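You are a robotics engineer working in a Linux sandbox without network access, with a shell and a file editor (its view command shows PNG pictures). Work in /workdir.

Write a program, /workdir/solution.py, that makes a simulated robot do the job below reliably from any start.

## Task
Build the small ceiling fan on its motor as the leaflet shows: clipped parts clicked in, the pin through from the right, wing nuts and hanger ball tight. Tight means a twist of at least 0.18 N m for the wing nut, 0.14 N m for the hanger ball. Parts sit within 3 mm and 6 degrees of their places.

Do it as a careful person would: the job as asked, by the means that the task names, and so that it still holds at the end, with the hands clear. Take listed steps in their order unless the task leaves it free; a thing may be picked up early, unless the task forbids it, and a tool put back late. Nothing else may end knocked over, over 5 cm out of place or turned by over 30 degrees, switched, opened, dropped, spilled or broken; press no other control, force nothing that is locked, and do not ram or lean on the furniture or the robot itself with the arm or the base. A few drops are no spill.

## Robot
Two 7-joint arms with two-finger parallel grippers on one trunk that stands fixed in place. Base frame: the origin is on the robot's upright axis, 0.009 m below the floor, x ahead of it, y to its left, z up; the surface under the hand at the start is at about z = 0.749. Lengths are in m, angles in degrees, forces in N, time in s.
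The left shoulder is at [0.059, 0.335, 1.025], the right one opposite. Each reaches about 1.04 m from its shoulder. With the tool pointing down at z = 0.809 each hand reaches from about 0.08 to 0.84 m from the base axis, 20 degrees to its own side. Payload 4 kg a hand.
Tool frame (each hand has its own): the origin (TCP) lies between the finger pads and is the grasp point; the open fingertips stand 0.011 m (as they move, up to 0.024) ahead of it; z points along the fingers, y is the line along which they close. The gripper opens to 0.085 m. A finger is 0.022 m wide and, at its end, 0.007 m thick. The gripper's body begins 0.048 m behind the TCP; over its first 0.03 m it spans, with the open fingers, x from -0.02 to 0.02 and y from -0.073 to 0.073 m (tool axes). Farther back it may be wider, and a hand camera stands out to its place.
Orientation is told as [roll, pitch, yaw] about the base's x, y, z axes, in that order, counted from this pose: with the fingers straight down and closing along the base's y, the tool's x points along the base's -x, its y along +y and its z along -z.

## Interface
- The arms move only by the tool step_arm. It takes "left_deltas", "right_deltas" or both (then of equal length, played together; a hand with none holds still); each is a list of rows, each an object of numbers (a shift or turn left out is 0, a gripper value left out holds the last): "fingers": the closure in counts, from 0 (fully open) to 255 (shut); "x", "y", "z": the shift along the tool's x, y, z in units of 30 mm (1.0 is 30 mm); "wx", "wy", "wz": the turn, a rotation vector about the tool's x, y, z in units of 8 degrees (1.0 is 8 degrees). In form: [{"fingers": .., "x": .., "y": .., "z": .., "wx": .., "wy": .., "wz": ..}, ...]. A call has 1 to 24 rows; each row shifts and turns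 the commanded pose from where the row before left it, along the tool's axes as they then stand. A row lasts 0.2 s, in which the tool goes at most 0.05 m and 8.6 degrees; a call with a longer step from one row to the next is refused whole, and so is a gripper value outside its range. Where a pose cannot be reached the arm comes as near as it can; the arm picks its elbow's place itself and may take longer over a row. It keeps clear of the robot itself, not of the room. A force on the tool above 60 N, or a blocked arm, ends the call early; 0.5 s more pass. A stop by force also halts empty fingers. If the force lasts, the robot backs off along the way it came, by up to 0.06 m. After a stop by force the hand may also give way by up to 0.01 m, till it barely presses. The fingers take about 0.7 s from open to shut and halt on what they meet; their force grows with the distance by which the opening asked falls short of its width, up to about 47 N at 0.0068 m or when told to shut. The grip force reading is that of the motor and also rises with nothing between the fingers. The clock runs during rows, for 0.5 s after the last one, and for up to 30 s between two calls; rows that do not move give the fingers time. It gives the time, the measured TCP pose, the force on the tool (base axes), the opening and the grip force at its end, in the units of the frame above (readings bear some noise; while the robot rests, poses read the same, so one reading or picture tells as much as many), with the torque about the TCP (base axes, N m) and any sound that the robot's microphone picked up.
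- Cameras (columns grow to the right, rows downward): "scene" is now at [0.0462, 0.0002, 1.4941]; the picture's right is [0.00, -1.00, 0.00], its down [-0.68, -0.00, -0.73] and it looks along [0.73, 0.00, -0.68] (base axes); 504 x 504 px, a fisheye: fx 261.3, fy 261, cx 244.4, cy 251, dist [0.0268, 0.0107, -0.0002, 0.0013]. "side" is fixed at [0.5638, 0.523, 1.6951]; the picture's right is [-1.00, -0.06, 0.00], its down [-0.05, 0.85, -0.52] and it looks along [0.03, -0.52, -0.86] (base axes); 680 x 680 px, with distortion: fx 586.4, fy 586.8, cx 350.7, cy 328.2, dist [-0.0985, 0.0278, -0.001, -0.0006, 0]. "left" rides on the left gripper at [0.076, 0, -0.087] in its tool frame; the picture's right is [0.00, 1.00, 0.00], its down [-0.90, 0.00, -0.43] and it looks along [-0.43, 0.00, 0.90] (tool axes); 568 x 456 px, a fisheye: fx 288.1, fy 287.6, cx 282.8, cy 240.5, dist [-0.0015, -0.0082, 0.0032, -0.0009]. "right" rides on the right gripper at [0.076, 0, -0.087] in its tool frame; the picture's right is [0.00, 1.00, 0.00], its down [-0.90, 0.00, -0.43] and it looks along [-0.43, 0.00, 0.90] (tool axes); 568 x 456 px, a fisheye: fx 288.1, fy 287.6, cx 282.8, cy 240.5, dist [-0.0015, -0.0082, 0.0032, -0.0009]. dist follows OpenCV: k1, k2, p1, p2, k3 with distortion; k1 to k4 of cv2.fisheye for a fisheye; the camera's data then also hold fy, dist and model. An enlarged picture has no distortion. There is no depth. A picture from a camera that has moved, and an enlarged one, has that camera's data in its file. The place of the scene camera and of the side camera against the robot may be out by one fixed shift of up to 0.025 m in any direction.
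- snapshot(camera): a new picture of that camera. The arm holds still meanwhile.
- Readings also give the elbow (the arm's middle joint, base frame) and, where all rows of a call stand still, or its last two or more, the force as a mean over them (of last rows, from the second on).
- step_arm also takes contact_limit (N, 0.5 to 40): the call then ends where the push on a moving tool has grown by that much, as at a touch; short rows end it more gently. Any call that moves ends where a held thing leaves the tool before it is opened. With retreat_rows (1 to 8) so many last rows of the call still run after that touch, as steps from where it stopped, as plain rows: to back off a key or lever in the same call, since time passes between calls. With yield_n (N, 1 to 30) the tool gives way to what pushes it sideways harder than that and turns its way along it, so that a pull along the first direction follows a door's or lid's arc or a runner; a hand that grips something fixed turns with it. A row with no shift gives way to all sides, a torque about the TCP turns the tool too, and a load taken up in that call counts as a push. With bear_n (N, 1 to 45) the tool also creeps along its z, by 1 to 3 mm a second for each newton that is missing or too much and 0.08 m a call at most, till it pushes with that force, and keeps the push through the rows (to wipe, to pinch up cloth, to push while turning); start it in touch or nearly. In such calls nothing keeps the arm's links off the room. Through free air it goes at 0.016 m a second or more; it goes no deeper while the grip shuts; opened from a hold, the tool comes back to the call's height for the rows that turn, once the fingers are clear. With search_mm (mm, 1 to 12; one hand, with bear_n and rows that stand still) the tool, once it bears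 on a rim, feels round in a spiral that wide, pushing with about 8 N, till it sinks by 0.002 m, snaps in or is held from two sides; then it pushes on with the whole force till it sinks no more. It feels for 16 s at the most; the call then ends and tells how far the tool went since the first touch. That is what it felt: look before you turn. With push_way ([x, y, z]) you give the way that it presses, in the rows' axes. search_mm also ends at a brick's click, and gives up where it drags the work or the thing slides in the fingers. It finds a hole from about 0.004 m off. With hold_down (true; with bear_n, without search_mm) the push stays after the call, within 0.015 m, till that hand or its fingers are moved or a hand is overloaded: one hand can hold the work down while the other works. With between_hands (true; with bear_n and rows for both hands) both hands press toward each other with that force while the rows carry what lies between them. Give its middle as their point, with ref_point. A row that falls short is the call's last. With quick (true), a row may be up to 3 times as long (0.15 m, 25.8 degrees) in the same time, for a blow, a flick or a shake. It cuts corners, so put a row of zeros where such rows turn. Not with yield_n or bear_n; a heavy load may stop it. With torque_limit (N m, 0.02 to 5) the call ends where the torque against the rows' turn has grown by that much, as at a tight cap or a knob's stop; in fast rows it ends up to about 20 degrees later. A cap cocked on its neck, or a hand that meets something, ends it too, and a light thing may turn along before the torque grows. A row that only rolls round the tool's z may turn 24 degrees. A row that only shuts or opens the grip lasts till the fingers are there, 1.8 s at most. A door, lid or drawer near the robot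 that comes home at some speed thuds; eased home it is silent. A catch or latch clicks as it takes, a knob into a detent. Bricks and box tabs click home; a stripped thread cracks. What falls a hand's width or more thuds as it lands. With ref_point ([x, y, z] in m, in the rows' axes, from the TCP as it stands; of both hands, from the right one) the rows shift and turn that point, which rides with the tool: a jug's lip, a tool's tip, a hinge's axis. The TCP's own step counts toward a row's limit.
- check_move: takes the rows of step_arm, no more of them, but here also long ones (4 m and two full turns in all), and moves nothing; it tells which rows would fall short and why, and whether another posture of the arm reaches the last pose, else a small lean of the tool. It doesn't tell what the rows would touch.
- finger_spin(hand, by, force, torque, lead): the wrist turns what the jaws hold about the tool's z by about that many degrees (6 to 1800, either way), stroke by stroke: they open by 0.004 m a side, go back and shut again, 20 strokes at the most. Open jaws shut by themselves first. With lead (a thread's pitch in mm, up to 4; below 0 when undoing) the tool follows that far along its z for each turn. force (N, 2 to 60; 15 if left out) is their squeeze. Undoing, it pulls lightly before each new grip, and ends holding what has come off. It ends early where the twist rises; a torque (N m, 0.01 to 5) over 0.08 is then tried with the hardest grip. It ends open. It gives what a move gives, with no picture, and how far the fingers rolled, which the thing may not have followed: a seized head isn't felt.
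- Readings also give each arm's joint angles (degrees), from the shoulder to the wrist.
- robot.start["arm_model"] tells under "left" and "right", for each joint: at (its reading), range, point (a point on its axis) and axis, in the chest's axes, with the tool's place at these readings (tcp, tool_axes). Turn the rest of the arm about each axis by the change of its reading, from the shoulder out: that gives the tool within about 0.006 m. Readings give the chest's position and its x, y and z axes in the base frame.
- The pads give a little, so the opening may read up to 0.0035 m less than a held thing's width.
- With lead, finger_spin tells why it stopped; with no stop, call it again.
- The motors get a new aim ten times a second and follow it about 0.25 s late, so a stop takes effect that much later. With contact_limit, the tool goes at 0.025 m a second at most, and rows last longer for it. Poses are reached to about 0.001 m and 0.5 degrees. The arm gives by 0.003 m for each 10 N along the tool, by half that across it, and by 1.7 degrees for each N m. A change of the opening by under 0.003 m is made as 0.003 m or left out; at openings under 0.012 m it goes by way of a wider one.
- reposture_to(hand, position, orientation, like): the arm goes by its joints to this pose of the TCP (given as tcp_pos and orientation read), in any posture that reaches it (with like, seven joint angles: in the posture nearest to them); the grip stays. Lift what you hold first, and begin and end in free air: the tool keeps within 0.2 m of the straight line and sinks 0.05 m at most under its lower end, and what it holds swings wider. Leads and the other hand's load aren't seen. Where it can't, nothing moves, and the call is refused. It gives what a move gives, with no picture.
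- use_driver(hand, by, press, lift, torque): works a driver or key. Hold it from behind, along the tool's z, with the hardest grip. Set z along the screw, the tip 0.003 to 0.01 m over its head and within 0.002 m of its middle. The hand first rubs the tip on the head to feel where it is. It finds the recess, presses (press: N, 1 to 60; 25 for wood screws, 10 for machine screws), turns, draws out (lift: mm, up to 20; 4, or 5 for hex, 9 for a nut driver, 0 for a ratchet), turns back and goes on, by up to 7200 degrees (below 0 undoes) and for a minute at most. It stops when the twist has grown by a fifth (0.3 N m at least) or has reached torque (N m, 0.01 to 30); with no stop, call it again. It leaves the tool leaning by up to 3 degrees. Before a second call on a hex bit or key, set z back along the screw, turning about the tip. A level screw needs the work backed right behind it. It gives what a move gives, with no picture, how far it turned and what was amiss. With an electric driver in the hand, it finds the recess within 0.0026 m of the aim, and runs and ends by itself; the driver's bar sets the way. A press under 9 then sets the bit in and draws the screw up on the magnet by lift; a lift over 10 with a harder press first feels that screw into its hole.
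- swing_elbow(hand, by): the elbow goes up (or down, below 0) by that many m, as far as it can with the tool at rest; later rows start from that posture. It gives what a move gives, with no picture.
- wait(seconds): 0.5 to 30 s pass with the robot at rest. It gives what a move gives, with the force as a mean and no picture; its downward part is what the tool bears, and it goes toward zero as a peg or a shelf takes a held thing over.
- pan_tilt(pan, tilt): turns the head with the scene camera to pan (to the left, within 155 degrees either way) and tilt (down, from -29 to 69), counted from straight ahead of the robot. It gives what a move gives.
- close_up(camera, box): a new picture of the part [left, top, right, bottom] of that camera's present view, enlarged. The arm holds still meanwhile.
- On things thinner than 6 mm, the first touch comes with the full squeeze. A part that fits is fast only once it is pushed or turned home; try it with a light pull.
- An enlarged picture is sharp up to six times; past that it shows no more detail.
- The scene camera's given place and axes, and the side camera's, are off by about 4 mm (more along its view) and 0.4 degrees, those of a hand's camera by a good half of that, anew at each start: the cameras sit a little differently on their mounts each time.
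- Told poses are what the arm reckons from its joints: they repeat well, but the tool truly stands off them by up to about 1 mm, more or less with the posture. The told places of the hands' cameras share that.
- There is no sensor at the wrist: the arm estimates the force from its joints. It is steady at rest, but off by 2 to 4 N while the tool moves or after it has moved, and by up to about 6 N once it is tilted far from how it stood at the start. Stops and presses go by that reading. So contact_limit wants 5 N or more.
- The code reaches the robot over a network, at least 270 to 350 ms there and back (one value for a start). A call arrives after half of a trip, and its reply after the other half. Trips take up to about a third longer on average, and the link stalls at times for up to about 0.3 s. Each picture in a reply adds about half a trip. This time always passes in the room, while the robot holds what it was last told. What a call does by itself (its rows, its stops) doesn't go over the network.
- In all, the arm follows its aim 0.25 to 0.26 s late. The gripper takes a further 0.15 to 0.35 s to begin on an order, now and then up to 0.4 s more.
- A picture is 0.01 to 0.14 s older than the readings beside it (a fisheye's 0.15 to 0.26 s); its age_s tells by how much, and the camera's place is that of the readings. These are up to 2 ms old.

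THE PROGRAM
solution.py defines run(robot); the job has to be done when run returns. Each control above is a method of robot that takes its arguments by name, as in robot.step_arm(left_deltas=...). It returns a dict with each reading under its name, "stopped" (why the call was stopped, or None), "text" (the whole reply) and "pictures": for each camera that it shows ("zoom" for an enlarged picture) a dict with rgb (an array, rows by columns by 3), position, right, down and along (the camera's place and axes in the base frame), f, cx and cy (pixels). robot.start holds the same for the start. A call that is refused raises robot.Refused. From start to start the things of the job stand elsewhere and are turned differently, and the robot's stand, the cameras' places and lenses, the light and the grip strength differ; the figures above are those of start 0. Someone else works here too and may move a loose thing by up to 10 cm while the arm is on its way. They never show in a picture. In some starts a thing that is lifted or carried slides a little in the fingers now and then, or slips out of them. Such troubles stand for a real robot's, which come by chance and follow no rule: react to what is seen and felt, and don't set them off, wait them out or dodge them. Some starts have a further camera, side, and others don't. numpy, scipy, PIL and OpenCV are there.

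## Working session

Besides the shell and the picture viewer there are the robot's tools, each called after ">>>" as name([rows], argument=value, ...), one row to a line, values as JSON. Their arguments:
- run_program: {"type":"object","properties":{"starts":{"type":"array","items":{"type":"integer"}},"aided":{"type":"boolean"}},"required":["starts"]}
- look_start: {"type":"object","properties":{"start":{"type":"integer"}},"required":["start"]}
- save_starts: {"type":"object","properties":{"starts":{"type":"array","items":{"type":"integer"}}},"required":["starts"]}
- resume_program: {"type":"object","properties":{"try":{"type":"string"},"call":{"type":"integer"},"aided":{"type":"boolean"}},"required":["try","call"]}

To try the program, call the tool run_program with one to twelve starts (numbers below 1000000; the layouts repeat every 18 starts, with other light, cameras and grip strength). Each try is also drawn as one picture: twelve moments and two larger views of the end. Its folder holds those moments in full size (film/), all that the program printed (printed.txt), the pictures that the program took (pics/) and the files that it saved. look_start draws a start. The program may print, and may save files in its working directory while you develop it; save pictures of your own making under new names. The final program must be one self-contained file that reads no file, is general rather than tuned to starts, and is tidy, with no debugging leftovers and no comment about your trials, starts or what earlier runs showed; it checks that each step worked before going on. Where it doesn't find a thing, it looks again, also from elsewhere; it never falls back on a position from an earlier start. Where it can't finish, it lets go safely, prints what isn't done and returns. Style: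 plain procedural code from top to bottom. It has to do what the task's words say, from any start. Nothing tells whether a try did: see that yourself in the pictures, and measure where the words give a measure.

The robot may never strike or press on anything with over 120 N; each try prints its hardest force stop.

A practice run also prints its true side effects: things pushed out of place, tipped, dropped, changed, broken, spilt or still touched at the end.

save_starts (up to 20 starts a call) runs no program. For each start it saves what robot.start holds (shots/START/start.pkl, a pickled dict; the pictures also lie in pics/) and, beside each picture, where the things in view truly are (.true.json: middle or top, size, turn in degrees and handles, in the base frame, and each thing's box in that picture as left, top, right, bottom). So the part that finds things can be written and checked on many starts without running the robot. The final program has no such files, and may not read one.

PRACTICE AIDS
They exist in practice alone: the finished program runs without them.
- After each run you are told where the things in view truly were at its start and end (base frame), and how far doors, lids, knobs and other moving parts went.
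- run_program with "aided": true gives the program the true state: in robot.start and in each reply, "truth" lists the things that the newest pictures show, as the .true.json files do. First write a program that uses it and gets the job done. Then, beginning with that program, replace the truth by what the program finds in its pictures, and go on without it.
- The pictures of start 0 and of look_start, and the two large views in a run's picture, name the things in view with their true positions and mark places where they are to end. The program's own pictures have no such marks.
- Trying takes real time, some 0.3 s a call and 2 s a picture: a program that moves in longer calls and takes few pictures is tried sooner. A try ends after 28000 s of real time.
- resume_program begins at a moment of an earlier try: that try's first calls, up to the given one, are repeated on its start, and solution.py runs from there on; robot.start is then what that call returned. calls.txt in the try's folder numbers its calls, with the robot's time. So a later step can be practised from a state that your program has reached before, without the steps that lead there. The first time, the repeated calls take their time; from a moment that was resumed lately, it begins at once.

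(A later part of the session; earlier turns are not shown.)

```bash
cd /workdir/dev; cat p3_models.py p4_fit.py
```

```text
# ---------------------------------------------------------------- the motor, its jig and the parts

MOTOR_HEIGHT, STUD_HEIGHT, DOWEL_PITCH = 53.0, 20.8, 17.5
ARMS = [turn(Z * angle) @ shift(86) for angle in (45, -45, 135, -135)]
ROD_STAND = shift(-35, -245, 6)


def socket(x, length, width, height, wall):
    steps = [(0, 0), (0, height), (wall, height), (2 * wall, height - 0.7 * wall), (2 * wall, 0), (0, 0)]
    return loft([level(oblong(length - inset, width - inset) + [x, 0], z) for inset, z in steps], caps=False)


def motor_shape():
    """The origin is the middle of the motor's top, with the black clip toward +x."""
    pegs = [moved(arm @ shift(x), lathe([(2.5, 0.1), (2.5, height - 1.5), (1.5, height)], 12))
            for arm in ARMS for x, height in ((-DOWEL_PITCH, 10.4), (0, STUD_HEIGHT), (DOWEL_PITCH, 10.4))]
    sockets = [socket(0, 27.2, 17.1, 32, 3.4), socket(-26, 16.8, 30.8, 6, 2), socket(26, 16.8, 30.8, 6, 2)]
    irons = [moved(arm @ shift(-10.2, 0, -3), rounded_box(74, 29.8, 6, 0.8)) for arm in ARMS]
    housing = lathe([(54.6, -18), (54.6, -2.2), (53.9, -0.7), (52.4, 0.05)], 48)
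    return shape(sockets + pegs, irons + [housing], spacing=1.5)


def jig_shape():
    """The cradle and the racks that are bolted down round it; the origin is on the bench under the motor."""
    def post(x, y, radius, height):
        return prism(circle(radius, 8) + [x, y], 0, height)

    spoke = [box(-30, 114, -10, 10, 0, 4), post(57, 0, 4, 8), post(102, 0, 4.5, 52),
             post(-27, 19.4, 4, 50), post(-27, -19.4, 4, 50)]
    cradle = [moved(arm, solid) for arm in ARMS for solid in spoke] + [lathe([(66, 0), (66, 5), (56, 5), (56, 36)])]
    blade_rack = [box(-182, 142, 252, 277, 0, 4), box(-182, 142, 376, 397, 0, 4)]
    for x in (-155, -65, 25, 115):
        blade_rack += [box(x - 12, x + 12, 245, 285, 0, 16), post(x, 387, 5, 15)]
    blade_rack += [post(x, y, 4, 8) for x in (-110, 70) for y in (265, 387)]
    clamp_rack = [box(103, 137, -430, -218, 0, 4), box(108, 114, -430, -218, 0, 14), box(126, 132, -430, -218, 0, 14)]
    rod_stand = [box(-60, -10, -361, -225, 0, 4), box(-49, -21, -254, -236, 0, 30), post(-35, -286, 4, 8),
                 box(-43, -27, -324, -306, 0, 22), box(-38, -32, -341, -335, 0, 12)]
    return shape(cradle + blade_rack + clamp_rack + rod_stand, spacing=2)


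def three_holes(thickness):
    return [(x, z, 2.95 if x else 3.35, facing) for x in (-DOWEL_PITCH, 0, DOWEL_PITCH)
            for z, facing in ((0, -1), (thickness, 1))]


def blade_shape():
    stations = [(-26, 22, 0), (31.6, 22, 0), (53, 27.7, 4.5), (74, 31.8, 9), (105, 35.6, 9), (130, 36.9, 9),
                (143, 36.55, 9), (154, 32.3, 9), (161.6, 23.1, 9), (164.1, 11.3, 9)]
    rings = [moved(shift(x, 0, 2.45) @ turn(X * twist) @ turn(Y * 90), level(oblong(4.9, 2 * half), 0))
             for x, half, twist in stations]
    return shape([loft(rings)], holes=three_holes(4.9), spacing=1.5)


def nut_shape():
    wing = [(6.6, 3.4), (14.8, 6.7), (15.6, 15.2), (13.9, 17.3), (9.3, 17.3), (5.1, 8.6)]
    return shape([lathe([(2.85, 0), (6.7, 0), (6.4, 8.05), (2.85, 8.05), (2.85, 0)]),
                  *(loft([[(x, side * y, z) for y, z in wing] for x in (-1.8, 1.8)]) for side in (1, -1))])


def block_shape(height, radius):
    return shape([moved(shift(0, 0, height / 2), rounded_box(12.2, 26, height, radius))])


def turned_shape(*profile):
    return shape([lathe([*profile, profile[0]], 36)], spacing=2)


def rod_shape():
    tube = [(9.3, 28), (10.4, 29), (10.4, 112.3), (9.3, 113.3), (5.8, 113.3), (5.8, 123.8), (4.8, 124.8)]
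    return shape([lathe(tube), box(-9.5, 9.5, -4.5, 4.5, 0, 28)], spacing=1.5)


def pin_shape():
    profile = [(5.5, -14), (6.3, -13.2), (6.3, -0.6), (5.7, 0), (2.6, 0), (2.6, 29), (1.8, 30)]
    return shape([moved(turn(Y * 90), lathe(profile))])


def grips(anchor, width, leans, depths, spins=(0,), cost=0.0, seats=True, corners=True, skew=0):
    """Grips that close along the anchor's y, leaning about it, with the fingertips so deep past it.

    With corners, the anchor may also lie near a corner of the pads. Only grips that seat may fit the part.
    """
    return [{"pose": turn(Z * spin) @ anchor @ turn(Z * skew) @ turn(Y * lean) @ turn(Z * flip) @ DOWN
             @ shift(side * (11 - depth), 0, depth - fingertip(width)),
             "width": width, "span": width + abs(skew) / 2, "seats": seats, "cost": cost + 7 / depth + 0.3 * abs(side)}
            for spin in spins for lean in leans for flip in (0, 180) for depth in depths
            for side in ((0, -1, 1) if corners else (0,))]


def part(model, colour, count, rests, holds, perch=0.0, layings=None):
    """Rests are the turns in which the part can lie, layings those in which it may be put down.

    Perch is how high above the bench it mostly lies.
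    """
    corners = model["faces"].reshape(-1, 3)
    middle = (corners.min(0) + corners.max(0)) / 2

    def on_floor(turns):
        return [shift(0, 0, -moved(pose, corners - middle)[:, 2].min()) @ pose @ shift(*-middle) for pose in turns]

    return {"model": model, "colour": colour, "count": count, "perch": perch, "middle": middle,
            "radius": np.linalg.norm(corners - middle, axis=1).max(), "grips": holds,
            "rests": on_floor(rests), "layings": on_floor(layings or rests[:2])}


def span(limit, pitch=10):
    return range(-limit, limit + 1, pitch)


MOTOR, JIG = motor_shape(), jig_shape()
LEAFLET = shape([loft([[(0, y, 0), (220, y, 0), (150, y, 260)] for y in (-210, 210)])], spacing=6)
UPRIGHT, LYING, INVERTED, ON_END = turn(Y * 0), turn(Y * 90), turn(Y * 180), turn(X * 90)
PARTS = {
    "blade": part(
        blade_shape(), "wood", 4, [turn(X * -6)], perch=8,
        holds=[hold for x in (17, 0, -14) for hold in grips(shift(x, 0, 4.5), 44, span(50), (3, 8), cost=(17 - x) / 40)]
        + grips(shift(128, 0, 4.5) @ turn(X * 9), 74, span(50), (3,), cost=1, seats=False)
        + [hold for skew in (-24, -12, 12, 24) for hold in grips(shift(8, 0, 4.5), 44, span(50), (3,),
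                                                                 cost=abs(skew) / 5, seats=False, skew=skew)]),
    "yoke cover": part(
        turned_shape((44.55, 0), (44.55, 30), (17.05, 44.2), (17.05, 55.3), (11.25, 55.3), (11.25, 42), (41.5, 28),
                     (41.5, 0)), "blue", 1, [UPRIGHT],
        grips(shift(0, 0, 52), 34, span(40), (5,), range(0, 180, 15), corners=False)),
    "canopy": part(
        turned_shape((11.6, 0), (22, 0), (43.9, 13.55), (48.05, 33.75), (45, 33.75), (41.6, 15.8), (21.7, 3),
                     (11.6, 3)), "blue", 1, [UPRIGHT],
        grips(shift(0, 45.8, 30) @ turn(X * -11), 4, span(20), (10,), range(0, 360, 15), corners=False)),
    "downrod": part(
        rod_shape(), "blue", 1, [LYING], grips(shift(0, 0, 98), 21, span(30), (14,), range(0, 180, 30), corners=False)),
    "clamp": part(
        shape([prism(oblong(49.8, 22, 8, 5), 0, 6)], holes=three_holes(6)), "blue", 4, [UPRIGHT], perch=14,
        holds=grips(shift(0, 0, 5.5), 22, span(40, 5), (3, 4.5))
        + grips(shift(0, 0, 5.5) @ turn(Z * 90), 50, span(40, 5), (3, 4.5), cost=0.5)),
    "hanger ball": part(
        turned_shape((6.35, 0), (11.9, 0), (17.4, 5), (20, 12.2), (20, 24), (6.35, 24)), "black", 1, [UPRIGHT],
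        grips(shift(0, 0, 18), 40, span(30), (8,), range(0, 180, 15), corners=False)),
    "capacitor": part(
        block_shape(21.9, 0.9), "black", 1, [LYING, UPRIGHT, ON_END],
        grips(shift(0, 0, 17), 26, span(130), (3, 8))),
    "terminal block": part(
        block_shape(19.05, 1.2), "orange", 1, [LYING, UPRIGHT, ON_END],
        grips(shift(0, 0, 16), 26, span(130), (3, 8))),
    "pin": part(
        pin_shape(), "brass", 1, [UPRIGHT], grips(shift(-7), 12.6, span(60), (3.5, 5))
        + grips(shift(14), 5.2, span(40), (3.5,), cost=2, seats=False)),
    "wing nut": part(
        nut_shape(), "steel", 4, [UPRIGHT, turn(Y * 117), *(LYING @ turn(Z * roll) for roll in (0, -18, 18))],
        grips(shift(0, 0, 14), 31, span(170), (2, 3.5, 5.5, 9)), layings=[turn(Y * tilt) for tilt in (0, 0, 20, 117)]),
}


def gripper_boxes(width):
    """One half (y > 0) of the gripper in the tool frame, as rows of x0, x1, y0, y1, z0, z1."""
    pad, tip = width / 2, fingertip(width)
    return np.array([(-11, 11, pad, pad + 7.3, tip - 38, tip), (-9, 9, pad, pad + 12.5, tip - 38, tip - 6.5),
                     (-14, 14, pad, pad + 20, tip - 45, tip - 28), (-19.5, 19.5, pad, pad + 30, -50, tip - 38),
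                     (-20, 20, 0, 64 + pad / 4.5, -80, -48), (-55, 20, 0, 19, -118, -80),
                     (-38, 38, 0, 64, -100, -78), (-40, 100, 0, 24, -118, -78), (-46, 82, 0, 46, -340, -100)])


def gripper_solid(width):
    return np.concatenate([box(x0, x1, side * y0, side * y1, z0, z1)
                           for x0, x1, y0, y1, z0, z1 in gripper_boxes(width)[:5] for side in (1, -1)])


def gripper_points(width, count=2):
    return np.array([(x, side * y, z) for x0, x1, y0, y1, z0, z1 in gripper_boxes(width) for side in (1, -1)
                     for x in np.linspace(x0, x1, count) for y in (y0, y1) for z in np.linspace(z0, z1, count)])


# ---------------------------------------------------------------- fitting models to pictures

def view_of(picture, correction=np.eye(4)):
    told = shift(*1000 * picture["position"])
    told[:3, :3] = Rotation.from_matrix(np.c_[picture["right"], picture["down"], picture["along"]]).as_matrix()
    return {"told": told, "pose": told @ correction, "f": picture["f"], "gripper": [],
            "centre": np.array([picture["cx"], picture["cy"]]) - 0.5,
            "rgb": cv2.GaussianBlur(picture["rgb"].astype(np.float32), (0, 0), 0.8)}


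def project(view, points):
    local = moved(inverse(view["pose"]), points)
    return view["centre"] + view["f"] * local[..., :2] / np.maximum(local[..., 2:], 1.0)


def in_picture(view, pixels, border=4):
    return np.all((pixels > border) & (pixels < np.array(view["rgb"].shape[1::-1]) - 1 - border), -1)


def sample(image, pixels):
    pixels = pixels.astype(np.float32)
    return cv2.remap(image, pixels[..., 0], pixels[..., 1], cv2.INTER_LINEAR, borderMode=cv2.BORDER_REPLICATE)


def hidden(eye, points, faces):
    """Which points have one of the triangles between them and the eye."""
    rays, faces = points - eye, faces - eye
    axis = unit(rays.sum(0))
    across = np.array([np.cross(axis, X + Y), np.cross(axis, X - Y)]).T
    seen, spots = (v @ across / np.maximum(v @ axis, 1)[..., None] for v in (rays, faces))
    faces = faces[np.all((spots.min(1) < seen.max(0, initial=-9)) & (spots.max(1) > seen.min(0, initial=9)), 1)]
    sides = np.cross(faces, np.roll(faces, -1, 1))
    depth = np.sum(sides[:, 0] * faces[:, 2], 1)
    sides, depth = sides[depth < -1e-6], depth[depth < -1e-6]
    a, b, c = (rays @ sides[:, i].T for i in range(3))
    return np.any((a <= 0) & (b <= 0) & (c <= 0) & (a + b + c < 1.0002 * depth), 1)


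def seen_edges(model, pose, view, blockers=(), most=700):
    """The numbers of the model's edge points that show in the view, and which of them are outline."""
    back = inverse(pose)
    eye = moved(back, view["pose"][:3, 3])
    left, right = (np.sum(model[side] * (eye - model["points"]), 1) > 0 for side in ("left", "right"))
    shown = np.flatnonzero((left != right) | (model["crease"] & left))
    shown = shown[in_picture(view, project(view, moved(pose, model["points"][shown])))]
    shown = shown[::len(shown) // (2 * most) + 1]
    for faces in [model["faces"], *(moved(back, blocker) for blocker in (*view["gripper"], *blockers))]:
        shown = shown[~hidden(eye, model["points"][shown], faces)]
    return shown, (left != right)[shown]


def find_edges(model, pose, view, reach, blockers):
    """Searches the picture across each seen edge point for steps in colour."""
    shown, outline = seen_edges(model, pose, view, blockers)
    if len(shown) < 8:
        return None
    points = moved(pose, model["points"][shown])
    scale = view["f"] / np.median(moved(inverse(view["pose"]), points)[:, 2])
    pixels = project(view, points)
    along = unit(project(view, points + 0.1 * model["ways"][shown] @ pose[:3, :3].T) - pixels)
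    across = along[:, ::-1] * [1, -1]
    half = int(reach * scale) + 3
    lines = pixels[:, None] + across[:, None] * np.arange(-half - 2, half + 3)[:, None]
    colours = sum(sample(view["rgb"], lines + along[:, None] * side) for side in (-2, 0, 2)) / 3
    rise = colours[:, 2:] - colours[:, :-2]
    rise = np.linalg.norm(rise - 0.55 * rise.mean(2, keepdims=True), axis=2)
    before, peak, after = rise[:, :-2], rise[:, 1:-1], rise[:, 2:]
    places = np.arange(-half, half + 1) + 0.5 * (after - before) / np.maximum(2 * peak - before - after, 1e-3)
    strength = (peak >= before) * (peak > after) * peak ** 2 / (peak ** 2 + 60) * (peak / (peak + 15)) ** 0.5
    return {"view": view, "points": model["points"][shown], "pixels": pixels, "across": across, "scale": scale,
            "places": places, "strength": strength, "outline": outline}


def edge_errors(edges, pose, spread):
    """For each edge point: the way (mm) to its likeliest step, its weight, and how a shift would move it."""
    view, points = edges["view"], moved(pose, edges["points"])
    offsets = np.sum((project(view, points) - edges["pixels"]) * edges["across"], 1)
    errors = (edges["places"] - offsets[:, None]) / edges["scale"]
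    weights = edges["strength"] * np.exp(-0.5 * np.minimum((errors / max(spread, 1.2 / edges["scale"])) ** 2, 60))
    best = np.arange(len(points)), weights.argmax(1)
    local = moved(inverse(view["pose"]), points)
    slopes = np.c_[edges["across"], -np.sum(edges["across"] * local[:, :2], 1) / local[:, 2]]
    slopes = slopes * view["f"] / local[:, 2:] / edges["scale"] @ view["pose"][:3, :3].T
    return errors[best], weights[best], slopes, points


def fit(model, guess, views, slack, reach=3.0, axes=np.eye(4), blockers=()):
    """The pose near the guess at which the model's edges meet the pictures', and their support (0 to 1).

    Slack tells how far the guess may be off: three shifts and three turns along the given axes.
    """
    axes = axes[:3, :3]
    stiffness = np.diag(1 / np.r_[slack[:3], np.radians(slack[3:])] ** 2)
    pose, change = guess.copy(), np.zeros(6)
    for spread in np.geomspace(reach / 1.5, 0.2, 4):
        found = [edges for view in views if (edges := find_edges(model, pose, view, 2.2 * spread, blockers))]
        if not found:
            return guess, 0.0
        for narrowing in (1, 1, 1, 0.8, 0.8, 0.65):
            errors, weights, slopes, points = map(np.concatenate, zip(*(
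                edge_errors(edges, pose, spread * narrowing) for edges in found)))
            rates = np.c_[slopes @ axes, np.cross(points - pose[:3, 3], slopes) @ axes]
            weighted = rates.T * weights / (0.6 + 2 * spread) ** 2
            delta = np.linalg.solve(weighted @ rates + stiffness, weighted @ errors - stiffness @ change)
            change += delta
            pose[:3, :3] = turn(np.degrees(axes @ delta[3:]))[:3, :3] @ pose[:3, :3]
            pose[:3, 3] += axes @ delta[:3]
    outline = np.concatenate([edges["outline"] for edges in found])
    return pose, np.average(weights, weights=0.3 + outline)


def calibrate(views, motor):
    """The motor's pose and the camera's offset from its told place that suit all the views best."""
    correction, motor = np.eye(4), motor.copy()
    slack = np.r_[3, 3, 5, np.radians([0.4] * 3), 50, 50, 50, np.radians([0.15, 0.15, 10]), [0.35] * 3 * len(views)]
    change = np.zeros(len(slack))
    for spread in np.geomspace(5, 0.22, 28):
        normal, pull, support = np.diag(slack ** -2), -change * slack ** -2, []
        for number, view in enumerate(views):
            own = slice(12 + 3 * number, 15 + 3 * number)
            view["pose"], pose = view["told"] @ correction, shift(*change[own]) @ motor
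            edges = find_edges(MOTOR, pose, view, 2.2 * spread, ())
            if edges is None:
                return motor, correction, 0.0
            errors, weights, slopes, points = edge_errors(edges, pose, spread)
            axes, rates = view["pose"][:3, :3], np.zeros((len(errors), len(slack)))
            rates[:, :6] = -np.c_[slopes @ axes, np.cross(points - view["pose"][:3, 3], slopes) @ axes]
            rates[:, 6:12] = np.c_[slopes, np.cross(points - pose[:3, 3], slopes)]
            rates[:, own] = slopes
            weighted = rates.T * weights / (0.6 + 2 * spread) ** 2
            normal, pull = normal + weighted @ rates, pull + weighted @ errors
            support.append(weights.mean())
        delta = np.linalg.solve(normal, pull)
        change += delta
        correction = correction @ shift(*delta[:3]) @ turn(np.degrees(delta[3:6]))
        motor[:3, :3] = turn(np.degrees(delta[9:12]))[:3, :3] @ motor[:3, :3]
        motor[:3, 3] += delta[6:9]
    return motor, correction, min(support)
```

```bash
cd /workdir/dev; cat p5_see.py p7_plan.py
```

```text
# ---------------------------------------------------------------- finding things in pictures

LOOKS_LIKE = {"wood": ["wood"], "blue": ["blue"], "orange": ["blue", "wood"], "brass": ["wood", "orange"],
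              "black": ["blue", "steel", "black"], "steel": ["blue", "steel", "black", "wood", "orange", "brass"]}


def colour_masks(view):
    """Masks of the parts' colours, judged against the bench's green as this camera first saw it."""
    tones = np.log(view["rgb"] + 8)
    if view["camera"] not in STATE["greens"]:
        greens = tones[(tones[..., 1] - tones[..., 0] > 0.02) & (tones[..., 1] - tones[..., 2] > -0.12)]
        STATE["greens"][view["camera"]] = np.median(greens[greens[:, 1] >= np.median(greens[:, 1])], 0)
    red, light, blue = np.moveaxis(tones - STATE["greens"][view["camera"]], -1, 0)
    red, blue = red - light, blue - light
    masks = {"blue": blue > 0.2 + 0.2 * red, "orange": (red > 0.62) & (red - 0.5 * blue + 0.4 * light > 0.85),
             "brass": (blue < -0.25) & (red < 0.15 - 0.7 * blue) & (red < 0.66)}
    masks["wood"] = (red - blue > 0.33) & ~masks["orange"] & ~masks["brass"]
    plain = ~np.any(list(masks.values()), 0)
    masks["black"] = plain & (light < np.minimum(-1.2 + 4 * red, -0.4))
    masks["steel"] = plain & ((red + blue > 0.2) | (light > 0.4) | (light < -1.0))
    masks["white"] = (red > 0.12) & (light > -0.1)
    return masks


def paint(corners, size):
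    """A mask of the triangles, whose corners are given in pixels."""
    mask = np.zeros(size, np.uint8)
    for face in np.round(np.clip(corners, -2000, 2000) * 16).astype(np.int32):
        cv2.fillConvexPoly(mask, face, 1, shift=4)
    return mask


def silhouette(view, solids, margin=0):
    faces = np.concatenate([np.zeros((0, 3, 3)), *solids])
    faces = faces[moved(inverse(view["pose"]), faces)[..., 2].min(1) > 10]
    mask = paint(project(view, faces), view["rgb"].shape[:2])
    return cv2.dilate(mask, np.ones((2 * margin + 1,) * 2, np.uint8)) > 0


def cast(view, points, height):
    """Where the rays from the camera through the points meet the level plane at this height."""
    eye = view["pose"][:3, 3]
    return eye + (points - eye) * (height - eye[2]) / np.minimum(points[..., 2:] - eye[2], -1e-6)


def seen_at(view, pixels, height):
    rays = (np.asarray(pixels, float) - view["centre"]) / view["f"]
    return cast(view, moved(view["pose"], np.concatenate([rays, np.ones_like(rays[..., :1])], -1)), height)


def match(view, evidence, model, poses, middle, radius, cell):
    """Slides the model's silhouette, in each pose, over the evidence (1 for the thing, -1 against, 0 unknown).

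    The poses stand at the middle; this gives each one's best place within the radius and its score (up to 1).
    """
    shadows = [(cast(view, moved(pose, model["faces"]), middle[2]) - middle)[..., 1::-1] / cell for pose in poses]
    size, slide = min(int(np.abs(shadows).max()) + 5, 150), int(radius / cell) + 1
    ticks = np.arange(-size - slide, size + slide + 1) * cell
    pixels = project(view, middle + np.stack([*np.meshgrid(ticks, ticks, indexing="ij"), 0 * np.diag(ticks)], -1))
    flat = sample(evidence.astype(np.float32), pixels) * in_picture(view, pixels, 0)
    found = []
    for pose, shadow in zip(poses, shadows):
        inside = paint(shadow + size, (2 * size + 1,) * 2).astype(np.float32)
        around = cv2.dilate(inside, np.ones((7, 7), np.uint8)) - inside
        scores = cv2.matchTemplate(flat, 0.65 * inside / inside.sum() - 0.35 * around / around.sum(), cv2.TM_CCORR)
        _, score, _, (column, row) = cv2.minMaxLoc(scores)
        found.append((shift((row - slide) * cell, (column - slide) * cell) @ pose, score))
    return found


def match_motor(view, height):
    """The likeliest pose of the motor with its top at this height, and its score."""
    masks = colour_masks(view)
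    middle = seen_at(view, np.array(view["rgb"].shape[1::-1]) / 2, height)
    poses = [shift(*middle) @ turn(Z * yaw) for yaw in range(0, 90, 3)]
    pose, score = max(match(view, 2.0 * masks["blue"] - 1, MOTOR, poses, middle, 320, 2), key=second)
    warmth, clip = view["rgb"][..., 0] - view["rgb"][..., 2], level(oblong(15, 29, 6, 6) - [26, 0], 4)
    poses = [pose @ turn(Z * 90 * quarter) for quarter in range(4)]
    return max(poses, key=lambda pose: sample(warmth, project(view, moved(pose, clip))[None]).mean()), score


def middle_of(name, pose):
    return moved(pose, PARTS[name]["middle"])


def solid_of(thing):
    return moved(thing["pose"], PARTS[thing["name"]]["model"]["faces"])


def fixed_solids():
    return [moved(STATE["motor"], MOTOR["faces"]), moved(STATE["bench"], JIG["faces"])]


def evidence_for(name, view, others):
    """1 where the view has the part's colour, -1 where not, 0 where a known thing accounts for what shows."""
    colour = PARTS[name]["colour"]
    coloured, solids = colour_masks(view)[colour], fixed_solids() + [solid_of(thing) for thing in others]
    hues = ["blue", "steel", *(PARTS[thing["name"]]["colour"] for thing in others)]
    alike = [solid for solid, hue in zip(solids, hues) if hue in LOOKS_LIKE[colour]]
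    beyond = [moved(STATE["leaflet"] @ shift(-6), LEAFLET["faces"] * 1.03),
              *(moved(STATE["bench"], box(-400, -236, y, y + 100, -1, 0)) for y in range(-800, 800, 100))]
    evidence = np.where(coloured, 1.0 - silhouette(view, alike, 3), 0.5 * silhouette(view, solids) - 1)
    return evidence * ~silhouette(view, view["gripper"] + beyond, 4)


def agreement(name, pose, view, evidence):
    inside = silhouette(view, [moved(pose, PARTS[name]["model"]["faces"])])
    shown = in_picture(view, project(view, moved(pose, PARTS[name]["model"]["points"]))).mean()
    return evidence[inside].mean() * shown if inside.any() else 0.0


def recognise(name, views, evidence, pixel, radius, floor, hunches=()):
    """The part's likeliest pose near the pixel of the first view, resting at about this height, and its merit."""
    kind, view, guesses = PARTS[name], views[0], []
    for rest in kind["rests"]:
        middle = seen_at(view, pixel, floor + middle_of(name, rest)[2])
        poses = [shift(*middle[:2], floor) @ turn(Z * yaw) @ rest for yaw in range(0, 360, 10)]
        found = match(view, evidence, kind["model"], poses, middle, radius, kind["radius"] / 36)
        scores = np.array([score for _, score in found])
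        peaks = np.flatnonzero((scores == ndimage.maximum_filter(scores, 7, mode="wrap")) & (scores > 0.15))
        guesses += [found[i][0] for i in peaks[np.argsort(-scores[peaks])[:3]]]
    best = (None, -1.0)
    for guess in [*hunches, *guesses]:
        pose, support = fit(kind["model"], guess, views, [4, 4, 3, 4, 4, 8], len(views) + 0.5 + kind["radius"] / 25,
                            blockers=fixed_solids() if hunches else ())
        best = max(best, (pose, support + 0.5 * agreement(name, pose, view, evidence)), key=second)
    return best


def spot(name, view, others):
    """All that looks like this part in the view, as poses with their merits."""
    kind, evidence, found = PARTS[name], evidence_for(name, view, others), []
    floor = STATE["bench"][2, 3] + kind["perch"]
    scale = view["f"] / (view["pose"][2, 3] - floor)
    density = cv2.GaussianBlur((evidence > 0).astype(np.float32), (0, 0), kind["radius"] * scale / 5)
    for _ in range(8):
        _, peak, _, pixel = cv2.minMaxLoc(density)
        if peak < 0.2:
            break
        pose, merit = recognise(name, [view], evidence, pixel, kind["radius"], floor)
        cv2.circle(density, pixel, int(0.6 * kind["radius"] * scale), 0, -1)
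        if merit > 0.5:
            found.append((pose, merit))
            solid = [moved(pose, kind["model"]["faces"])]
            density[silhouette(view, solid, int(kind["radius"] * scale / 5))] = 0
            evidence[silhouette(view, solid, 1)] = 0
    return found


def match_leaflet(view):
    """The pose of the leaflet's board, from the head's picture in which the motor was found."""
    motor, _ = match_motor(view, STATE["motor"][2, 3])
    view = view | {"pose": shift(*STATE["motor"][:3, 3] - motor[:3, 3]) @ view["pose"]}
    evidence = 2.0 * ndimage.binary_fill_holes(colour_masks(view)["white"]) - 1
    poses = [STATE["bench"] @ shift(250) @ turn(Z * yaw) for yaw in range(-30, 31, 3)]
    pose, _ = max(match(view, evidence, LEAFLET, poses, poses[0][:3, 3], 300, 6), key=second)
    return fit(LEAFLET, pose, [view], [15, 15, 0.01, 0.01, 0.01, 4], 15)[0]


def overlap(a, b):
    """Whether two things are so near that they must be one and the same."""
    reach = max(np.sort(np.ptp(PARTS[thing["name"]]["model"]["points"], axis=0))[1] for thing in (a, b))
    return np.linalg.norm(middle_of(a["name"], a["pose"])[:2] - middle_of(b["name"], b["pose"])[:2]) < 0.5 * reach + 4


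def spot_stood_rod(view, others):
    pose, support = fit(PARTS["downrod"]["model"], STATE["bench"] @ ROD_STAND, [view], [1, 1, 0.3, 1.5, 1.5, 0.1],
                        blockers=fixed_solids())
    share = agreement("downrod", pose, view, evidence_for("downrod", view, others))
    return [(pose, 2.0 + support)] if support > 0.3 and share > 0.15 else []


def take_stock(views, known):
    """The things in the views that are not yet among the known ones. Look-alikes compete for each place."""
    things = list(known)
    for names in (["blade"], ["yoke cover", "canopy"], ["clamp", "downrod"], ["hanger ball", "capacitor"],
                  ["terminal block"], ["pin"], ["wing nut"]):
        seen = [(name, pose, merit) for name in names if missing(name, things) for view in views
                for pose, merit in spot(name, view, things) + (spot_stood_rod(view, things) if name == "downrod" else [])]
        for name, pose, merit in sorted(seen, key=lambda entry: -entry[2]):
            thing = {"name": name, "pose": pose, "merit": merit, "sure": False, "handled": False, "fast": False, "fitted": False}
            if missing(name, things) and not any(overlap(thing, rival) for rival in things if rival["name"] in names):
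                things.append(thing)
    return things[len(known):]


def missing(name, things):
    return PARTS[name]["count"] - sum(thing["name"] == name for thing in things)


# ---------------------------------------------------------------- the parts' seats

ROUND = [turn(Z * angle) for angle in range(0, 360, 15)]

# In the leaflet's order: the part's place (on the motor, or on each of its arms), the turns that make no
# difference, how far before that place the part begins to go on, and how far before it the hand lets go.
SEATS = {
    "terminal block": (shift(-26), ROUND[::12], 6, 2),
    "capacitor": (shift(26), ROUND[::12], 6, 2),
    "blade": (shift(), ROUND[:1], 21, 0),
    "clamp": (shift(0, 0, 4.9), ROUND[::12], 16, 0),
    "wing nut": (shift(0, 0, 10.9), ROUND, 10, 5.2),
    "downrod": (shift(), ROUND[::12], 32, 0),
    "pin": (shift(0, -8.55, 18.8) @ turn(Z * 90), [turn(X * angle) for angle in span(30)], 30, 7),
    "yoke cover": (shift(), ROUND, 126, 0),
    "canopy": (shift(0, 0, 55.5), ROUND, 71, 0),
    "hanger ball": (shift(0, 0, 113.3), ROUND, 12, 3),
}
ON_ROD = ("yoke cover", "canopy", "hanger ball")


def fitted_things():
    return [thing for thing in STATE["things"] if thing["fitted"]]


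def free_seats(name):
    seat, turns = SEATS[name][:2]
    seats = [STATE["motor"] @ base @ seat for base in (ARMS if PARTS[name]["count"] == 4 else [np.eye(4)])]
    taken = [thing["pose"] for thing in fitted_things() if thing["name"] == name]
    return [seat @ twist for seat in seats if all(gap(seat, pose)[0] > 30 for pose in taken) for twist in turns]


def way_out(name):
    """The direction from which the part comes to its seat."""
    return -STATE["motor"][:3, 1] if name == "pin" else Z


def nearest_seat(thing):
    """The seat, and how far the thing has yet to go in to it: infinitely far unless it is in line."""
    pose, way = settled(thing["name"], thing["pose"]), way_out(thing["name"])
    seat = min(free_seats(thing["name"]), key=lambda seat: sum(gap(seat, pose)))
    offset = (pose - seat)[:3, 3]
    in_line = np.linalg.norm(np.cross(offset, way)) < 3 and offset @ way > -3 and gap(seat, pose)[1] < 12
    return seat, offset @ way if in_line else np.inf


def fan_points():
    return np.concatenate([cloud_of("blade", STATE["motor"] @ arm) for arm in ARMS])


def under_fan(thing):
    """Whether the fitted blades would cover the thing."""
    heights = height_map(fan_points(), 20)(cloud_of(thing["name"], thing["pose"]))
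    return heights.max() > STATE["motor"][2, 3]


# ---------------------------------------------------------------- choosing grips

def resting_places(thing, rests, count):
    """Poses in which the thing could be put down on the open bench, clear of the fan's blades."""
    name, floor, random = thing["name"], STATE["bench"][2, 3], STATE["random"]
    points = obstacles(all_but(thing))
    heights = height_map(points, 8) if name == "blade" else height_map(np.concatenate([points, fan_points()]), 35)
    places, outline = [], PARTS[name]["model"]["cloud"][::9]
    for _ in range(30 * count):
        local = (shift(random.uniform(-180, 230), random.uniform(-520, 520)) @ turn(Z * random.uniform(0, 360))
                 @ rests[random.integers(len(rests))])
        if moved(local, outline)[:, 0].min() > -222 and heights(moved(STATE["bench"] @ local, outline)).max() < floor + 1:
            places.append(STATE["bench"] @ local)
            if len(places) == count:
                break
    return places


def makeshift_grips(name, pose):
    """Grips from all sides on a small part just as it lies."""
    holds = []
    for spin in np.arange(0, 180, 15) + heading(pose[:3, np.abs(pose[2, :3]).argmin()]):
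        frame = inverse(pose) @ shift(*pose[:3, 3]) @ turn(Z * spin)
        points = cloud_of(name, inverse(frame))
        patches = [points[side * points[:, 1] > (side * points[:, 1]).max() - 0.7] for side in (1, -1)]
        a, b = (np.r_[patch[:, :2].mean(0), np.percentile(patch[:, 2], 70)] for patch in patches)
        if np.hypot(*(a - b)[::2]) < 13:
            holds += grips(frame @ shift(*(a + b)[:2] / 2, min(a[2], b[2])), round(np.ptp(points[:, 1])), span(50),
                           (3.5,), cost=1 + np.hypot(*(a - b)[::2]) / 3, seats=False)
    return holds


def lift_off_bench(poses, width):
    """How much these tool poses must be raised for the gripper to clear the bench."""
    boxes, up = gripper_boxes(width), poses[..., 2, :3].copy()
    up[..., 1] = -abs(up[..., 1])
    lowest = (np.maximum(up, 0) @ boxes[:, 0::2].T + np.minimum(up, 0) @ boxes[:, 1::2].T).min(-1)
    return np.maximum(STATE["bench"][2, 3] - 0.3 - lowest - poses[..., 2, 3], 0)


def best_access(points, pose, width, ways):
    """The cost, the direction of approach and the opening with which the gripper best gets to the pose."""
    best, points = (np.inf, None, None), points[np.linalg.norm(points - moved(pose, -70 * Z), axis=1) < 190]
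    for spare in (14, 7):
        jaw = min(width + spare, 85)
        for way in ways:
            free = spare / 2
            for back, up in ((0, 0), (10, 0), (25, 0), (45, 0), (70, 0), (70, 30)):
                free = room(points, shift(*way * back + Z * up) @ pose, jaw, free) if free > 0.3 else 0
            if free > 3:
                return 0, way, jaw
            if free > 0.3 and 3 / free - 1 < best[0]:
                best = (3 / free - 1, way, jaw)
    return best


def grip_costs(name, places, final, holds):
    """For each place (rows) and each hand and grip (columns): the costs of taking the part and of leaving it."""
    poses = places[:, None] @ holds["pose"]
    lifts, leans = np.zeros(poses.shape[:2]), between(poses[..., :3, 2], -Z)
    for width in np.unique(holds["width"]):
        lifts[:, holds["width"] == width] = lift_off_bench(poses[:, holds["width"] == width], width)
    possible = (leans < 68) & (lifts < 3)
    slants = between((poses[final] @ MOUNT)[..., :3, 3] - places[final, None, :3, 3], way_out(name))
    take, put = [], []
    for hand in STATE["hands"]:
        costs = np.full(lifts.shape, np.inf)
        costs[possible] = strain(hand, poses[possible]) + (leans[possible] / 50) ** 2
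        doubts = STATE["random"].uniform(0, 2 * max(STATE["failures"] - 1, 0), len(holds["cost"]))
        take.append(costs + holds["cost"] + doubts + np.where(lifts < 1.5, 2 * lifts, np.inf))
        costs += 0.4 * lifts + np.linalg.norm(places[:, None, :3, 3] - places[0, :3, 3], axis=2) / 600
        costs += (abs(between(places[:, :3, 2], Z) - 20) < 5)[:, None]
        costs[~holds["seats"] & (final[:, None] | (abs(poses[..., 2, 1]) > 0.15))] = np.inf
        costs[final] += (slants / 45) ** 2 + strain(hand, shift(*way_out(name) * SEATS[name][2]) @ poses[final])
        put.append(costs)
    return np.hstack(take), np.hstack(put)


def cheapest_route(take, put, final, direct):
    """The cost and the legs (from, column, to) of the cheapest way from place 0 to a final place."""
    onward = np.where(final, 0, np.inf)
    for _ in range(3):
        onward = np.where(final, 0, (take + (put + onward[:, None]).min(0)).min(1) + 3)
        onward[0] = np.inf
    legs, costs, place = [], [], 0
    while not final[place]:
        totals = take[place] + put + np.where(final & (not direct and not legs), np.inf, onward)[:, None]
        target, column = np.unravel_index(totals.argmin(), totals.shape)
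        if np.isinf(totals.min()):
            return np.inf, []
        legs.append((place, column, target))
        costs.append(totals.min())
        place = target
    return costs[0], legs


def plan_over(thing, seats, stopovers, choice, direct):
    """The first move of the cheapest way to a seat with these grips; at stopovers the grip or hand is changed."""
    name, around, access = thing["name"], obstacles(all_but(thing)), {}
    holds = {key: np.array([hold[key] for hold in choice]) for key in choice[0]}
    ends = [shift(*way_out(name) * SEATS[name][3]) @ seat for seat in seats]
    places = np.array([settled(name, thing["pose"]), *ends, *stopovers])
    final = np.repeat([False, True, False], [1, len(seats), len(stopovers)])
    take, put = grip_costs(name, places, final, holds)
    for _ in range(1500):
        cost, legs = cheapest_route(take, put, final, direct)
        if not legs:
            break
        stops = [(place, column % len(choice)) for start, column, end in legs for place in (start, end)]
        if all(stop in access for stop in stops):
            _, column, end = legs[0]
            return choice[column % len(choice)] | {
                "thing": thing, "hand": STATE["hands"][column // len(choice)], "cost": cost, "final": final[end],
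                "take": access[stops[0]], "put": access[stops[1]], "place": [None, *seats, *stopovers][end]}
        for place, hold in set(stops) - set(access):
            pose = over_bench(places[place] @ holds["pose"][hold], holds["width"][hold])
            ways = [way_out(name)] if final[place] else [Z] if place else [Z, -pose[:3, 2]]
            points = np.concatenate([around, cloud_of(name, places[place])])
            toll, *access[place, hold] = best_access(points, pose, holds["span"][hold], ways)
            take[place, hold::len(choice)] += toll
            put[place, hold::len(choice)] += toll
    return {"cost": np.inf}


def plan(thing, direct=True):
    """The next move for the thing: straight to its seat if that is easy, else by way of the open bench."""
    name, kind, pose = thing["name"], PARTS[thing["name"]], settled(thing["name"], thing["pose"])
    seats, rests = free_seats(name), kind["layings"]
    move = plan_over(thing, seats, [], kind["grips"], direct)
    if move["cost"] > 11:
        move = plan_over(thing, seats, resting_places(thing, rests, 300), kind["grips"], direct)
    if move["cost"] > 20:
        as_it_lies = shift(*-pose[:2, 3], -cloud_of(name, pose)[:, 2].min()) @ pose
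        choice = kind["grips"] + (makeshift_grips(name, pose) if kind["radius"] < 30 else [])
        rival = plan_over(thing, seats, resting_places(thing, [*rests, as_it_lies], 400), choice, direct)
        move = min(move, rival, key=lambda move: move["cost"])
    note("plan", name, {key: move.get(key) for key in ("hand", "cost", "final", "seats", "width", "take", "put")})
    if np.isinf(move["cost"]):
        thing["sure"] = False
        raise Failed(f"no grip suits the {name}")
    return move
```

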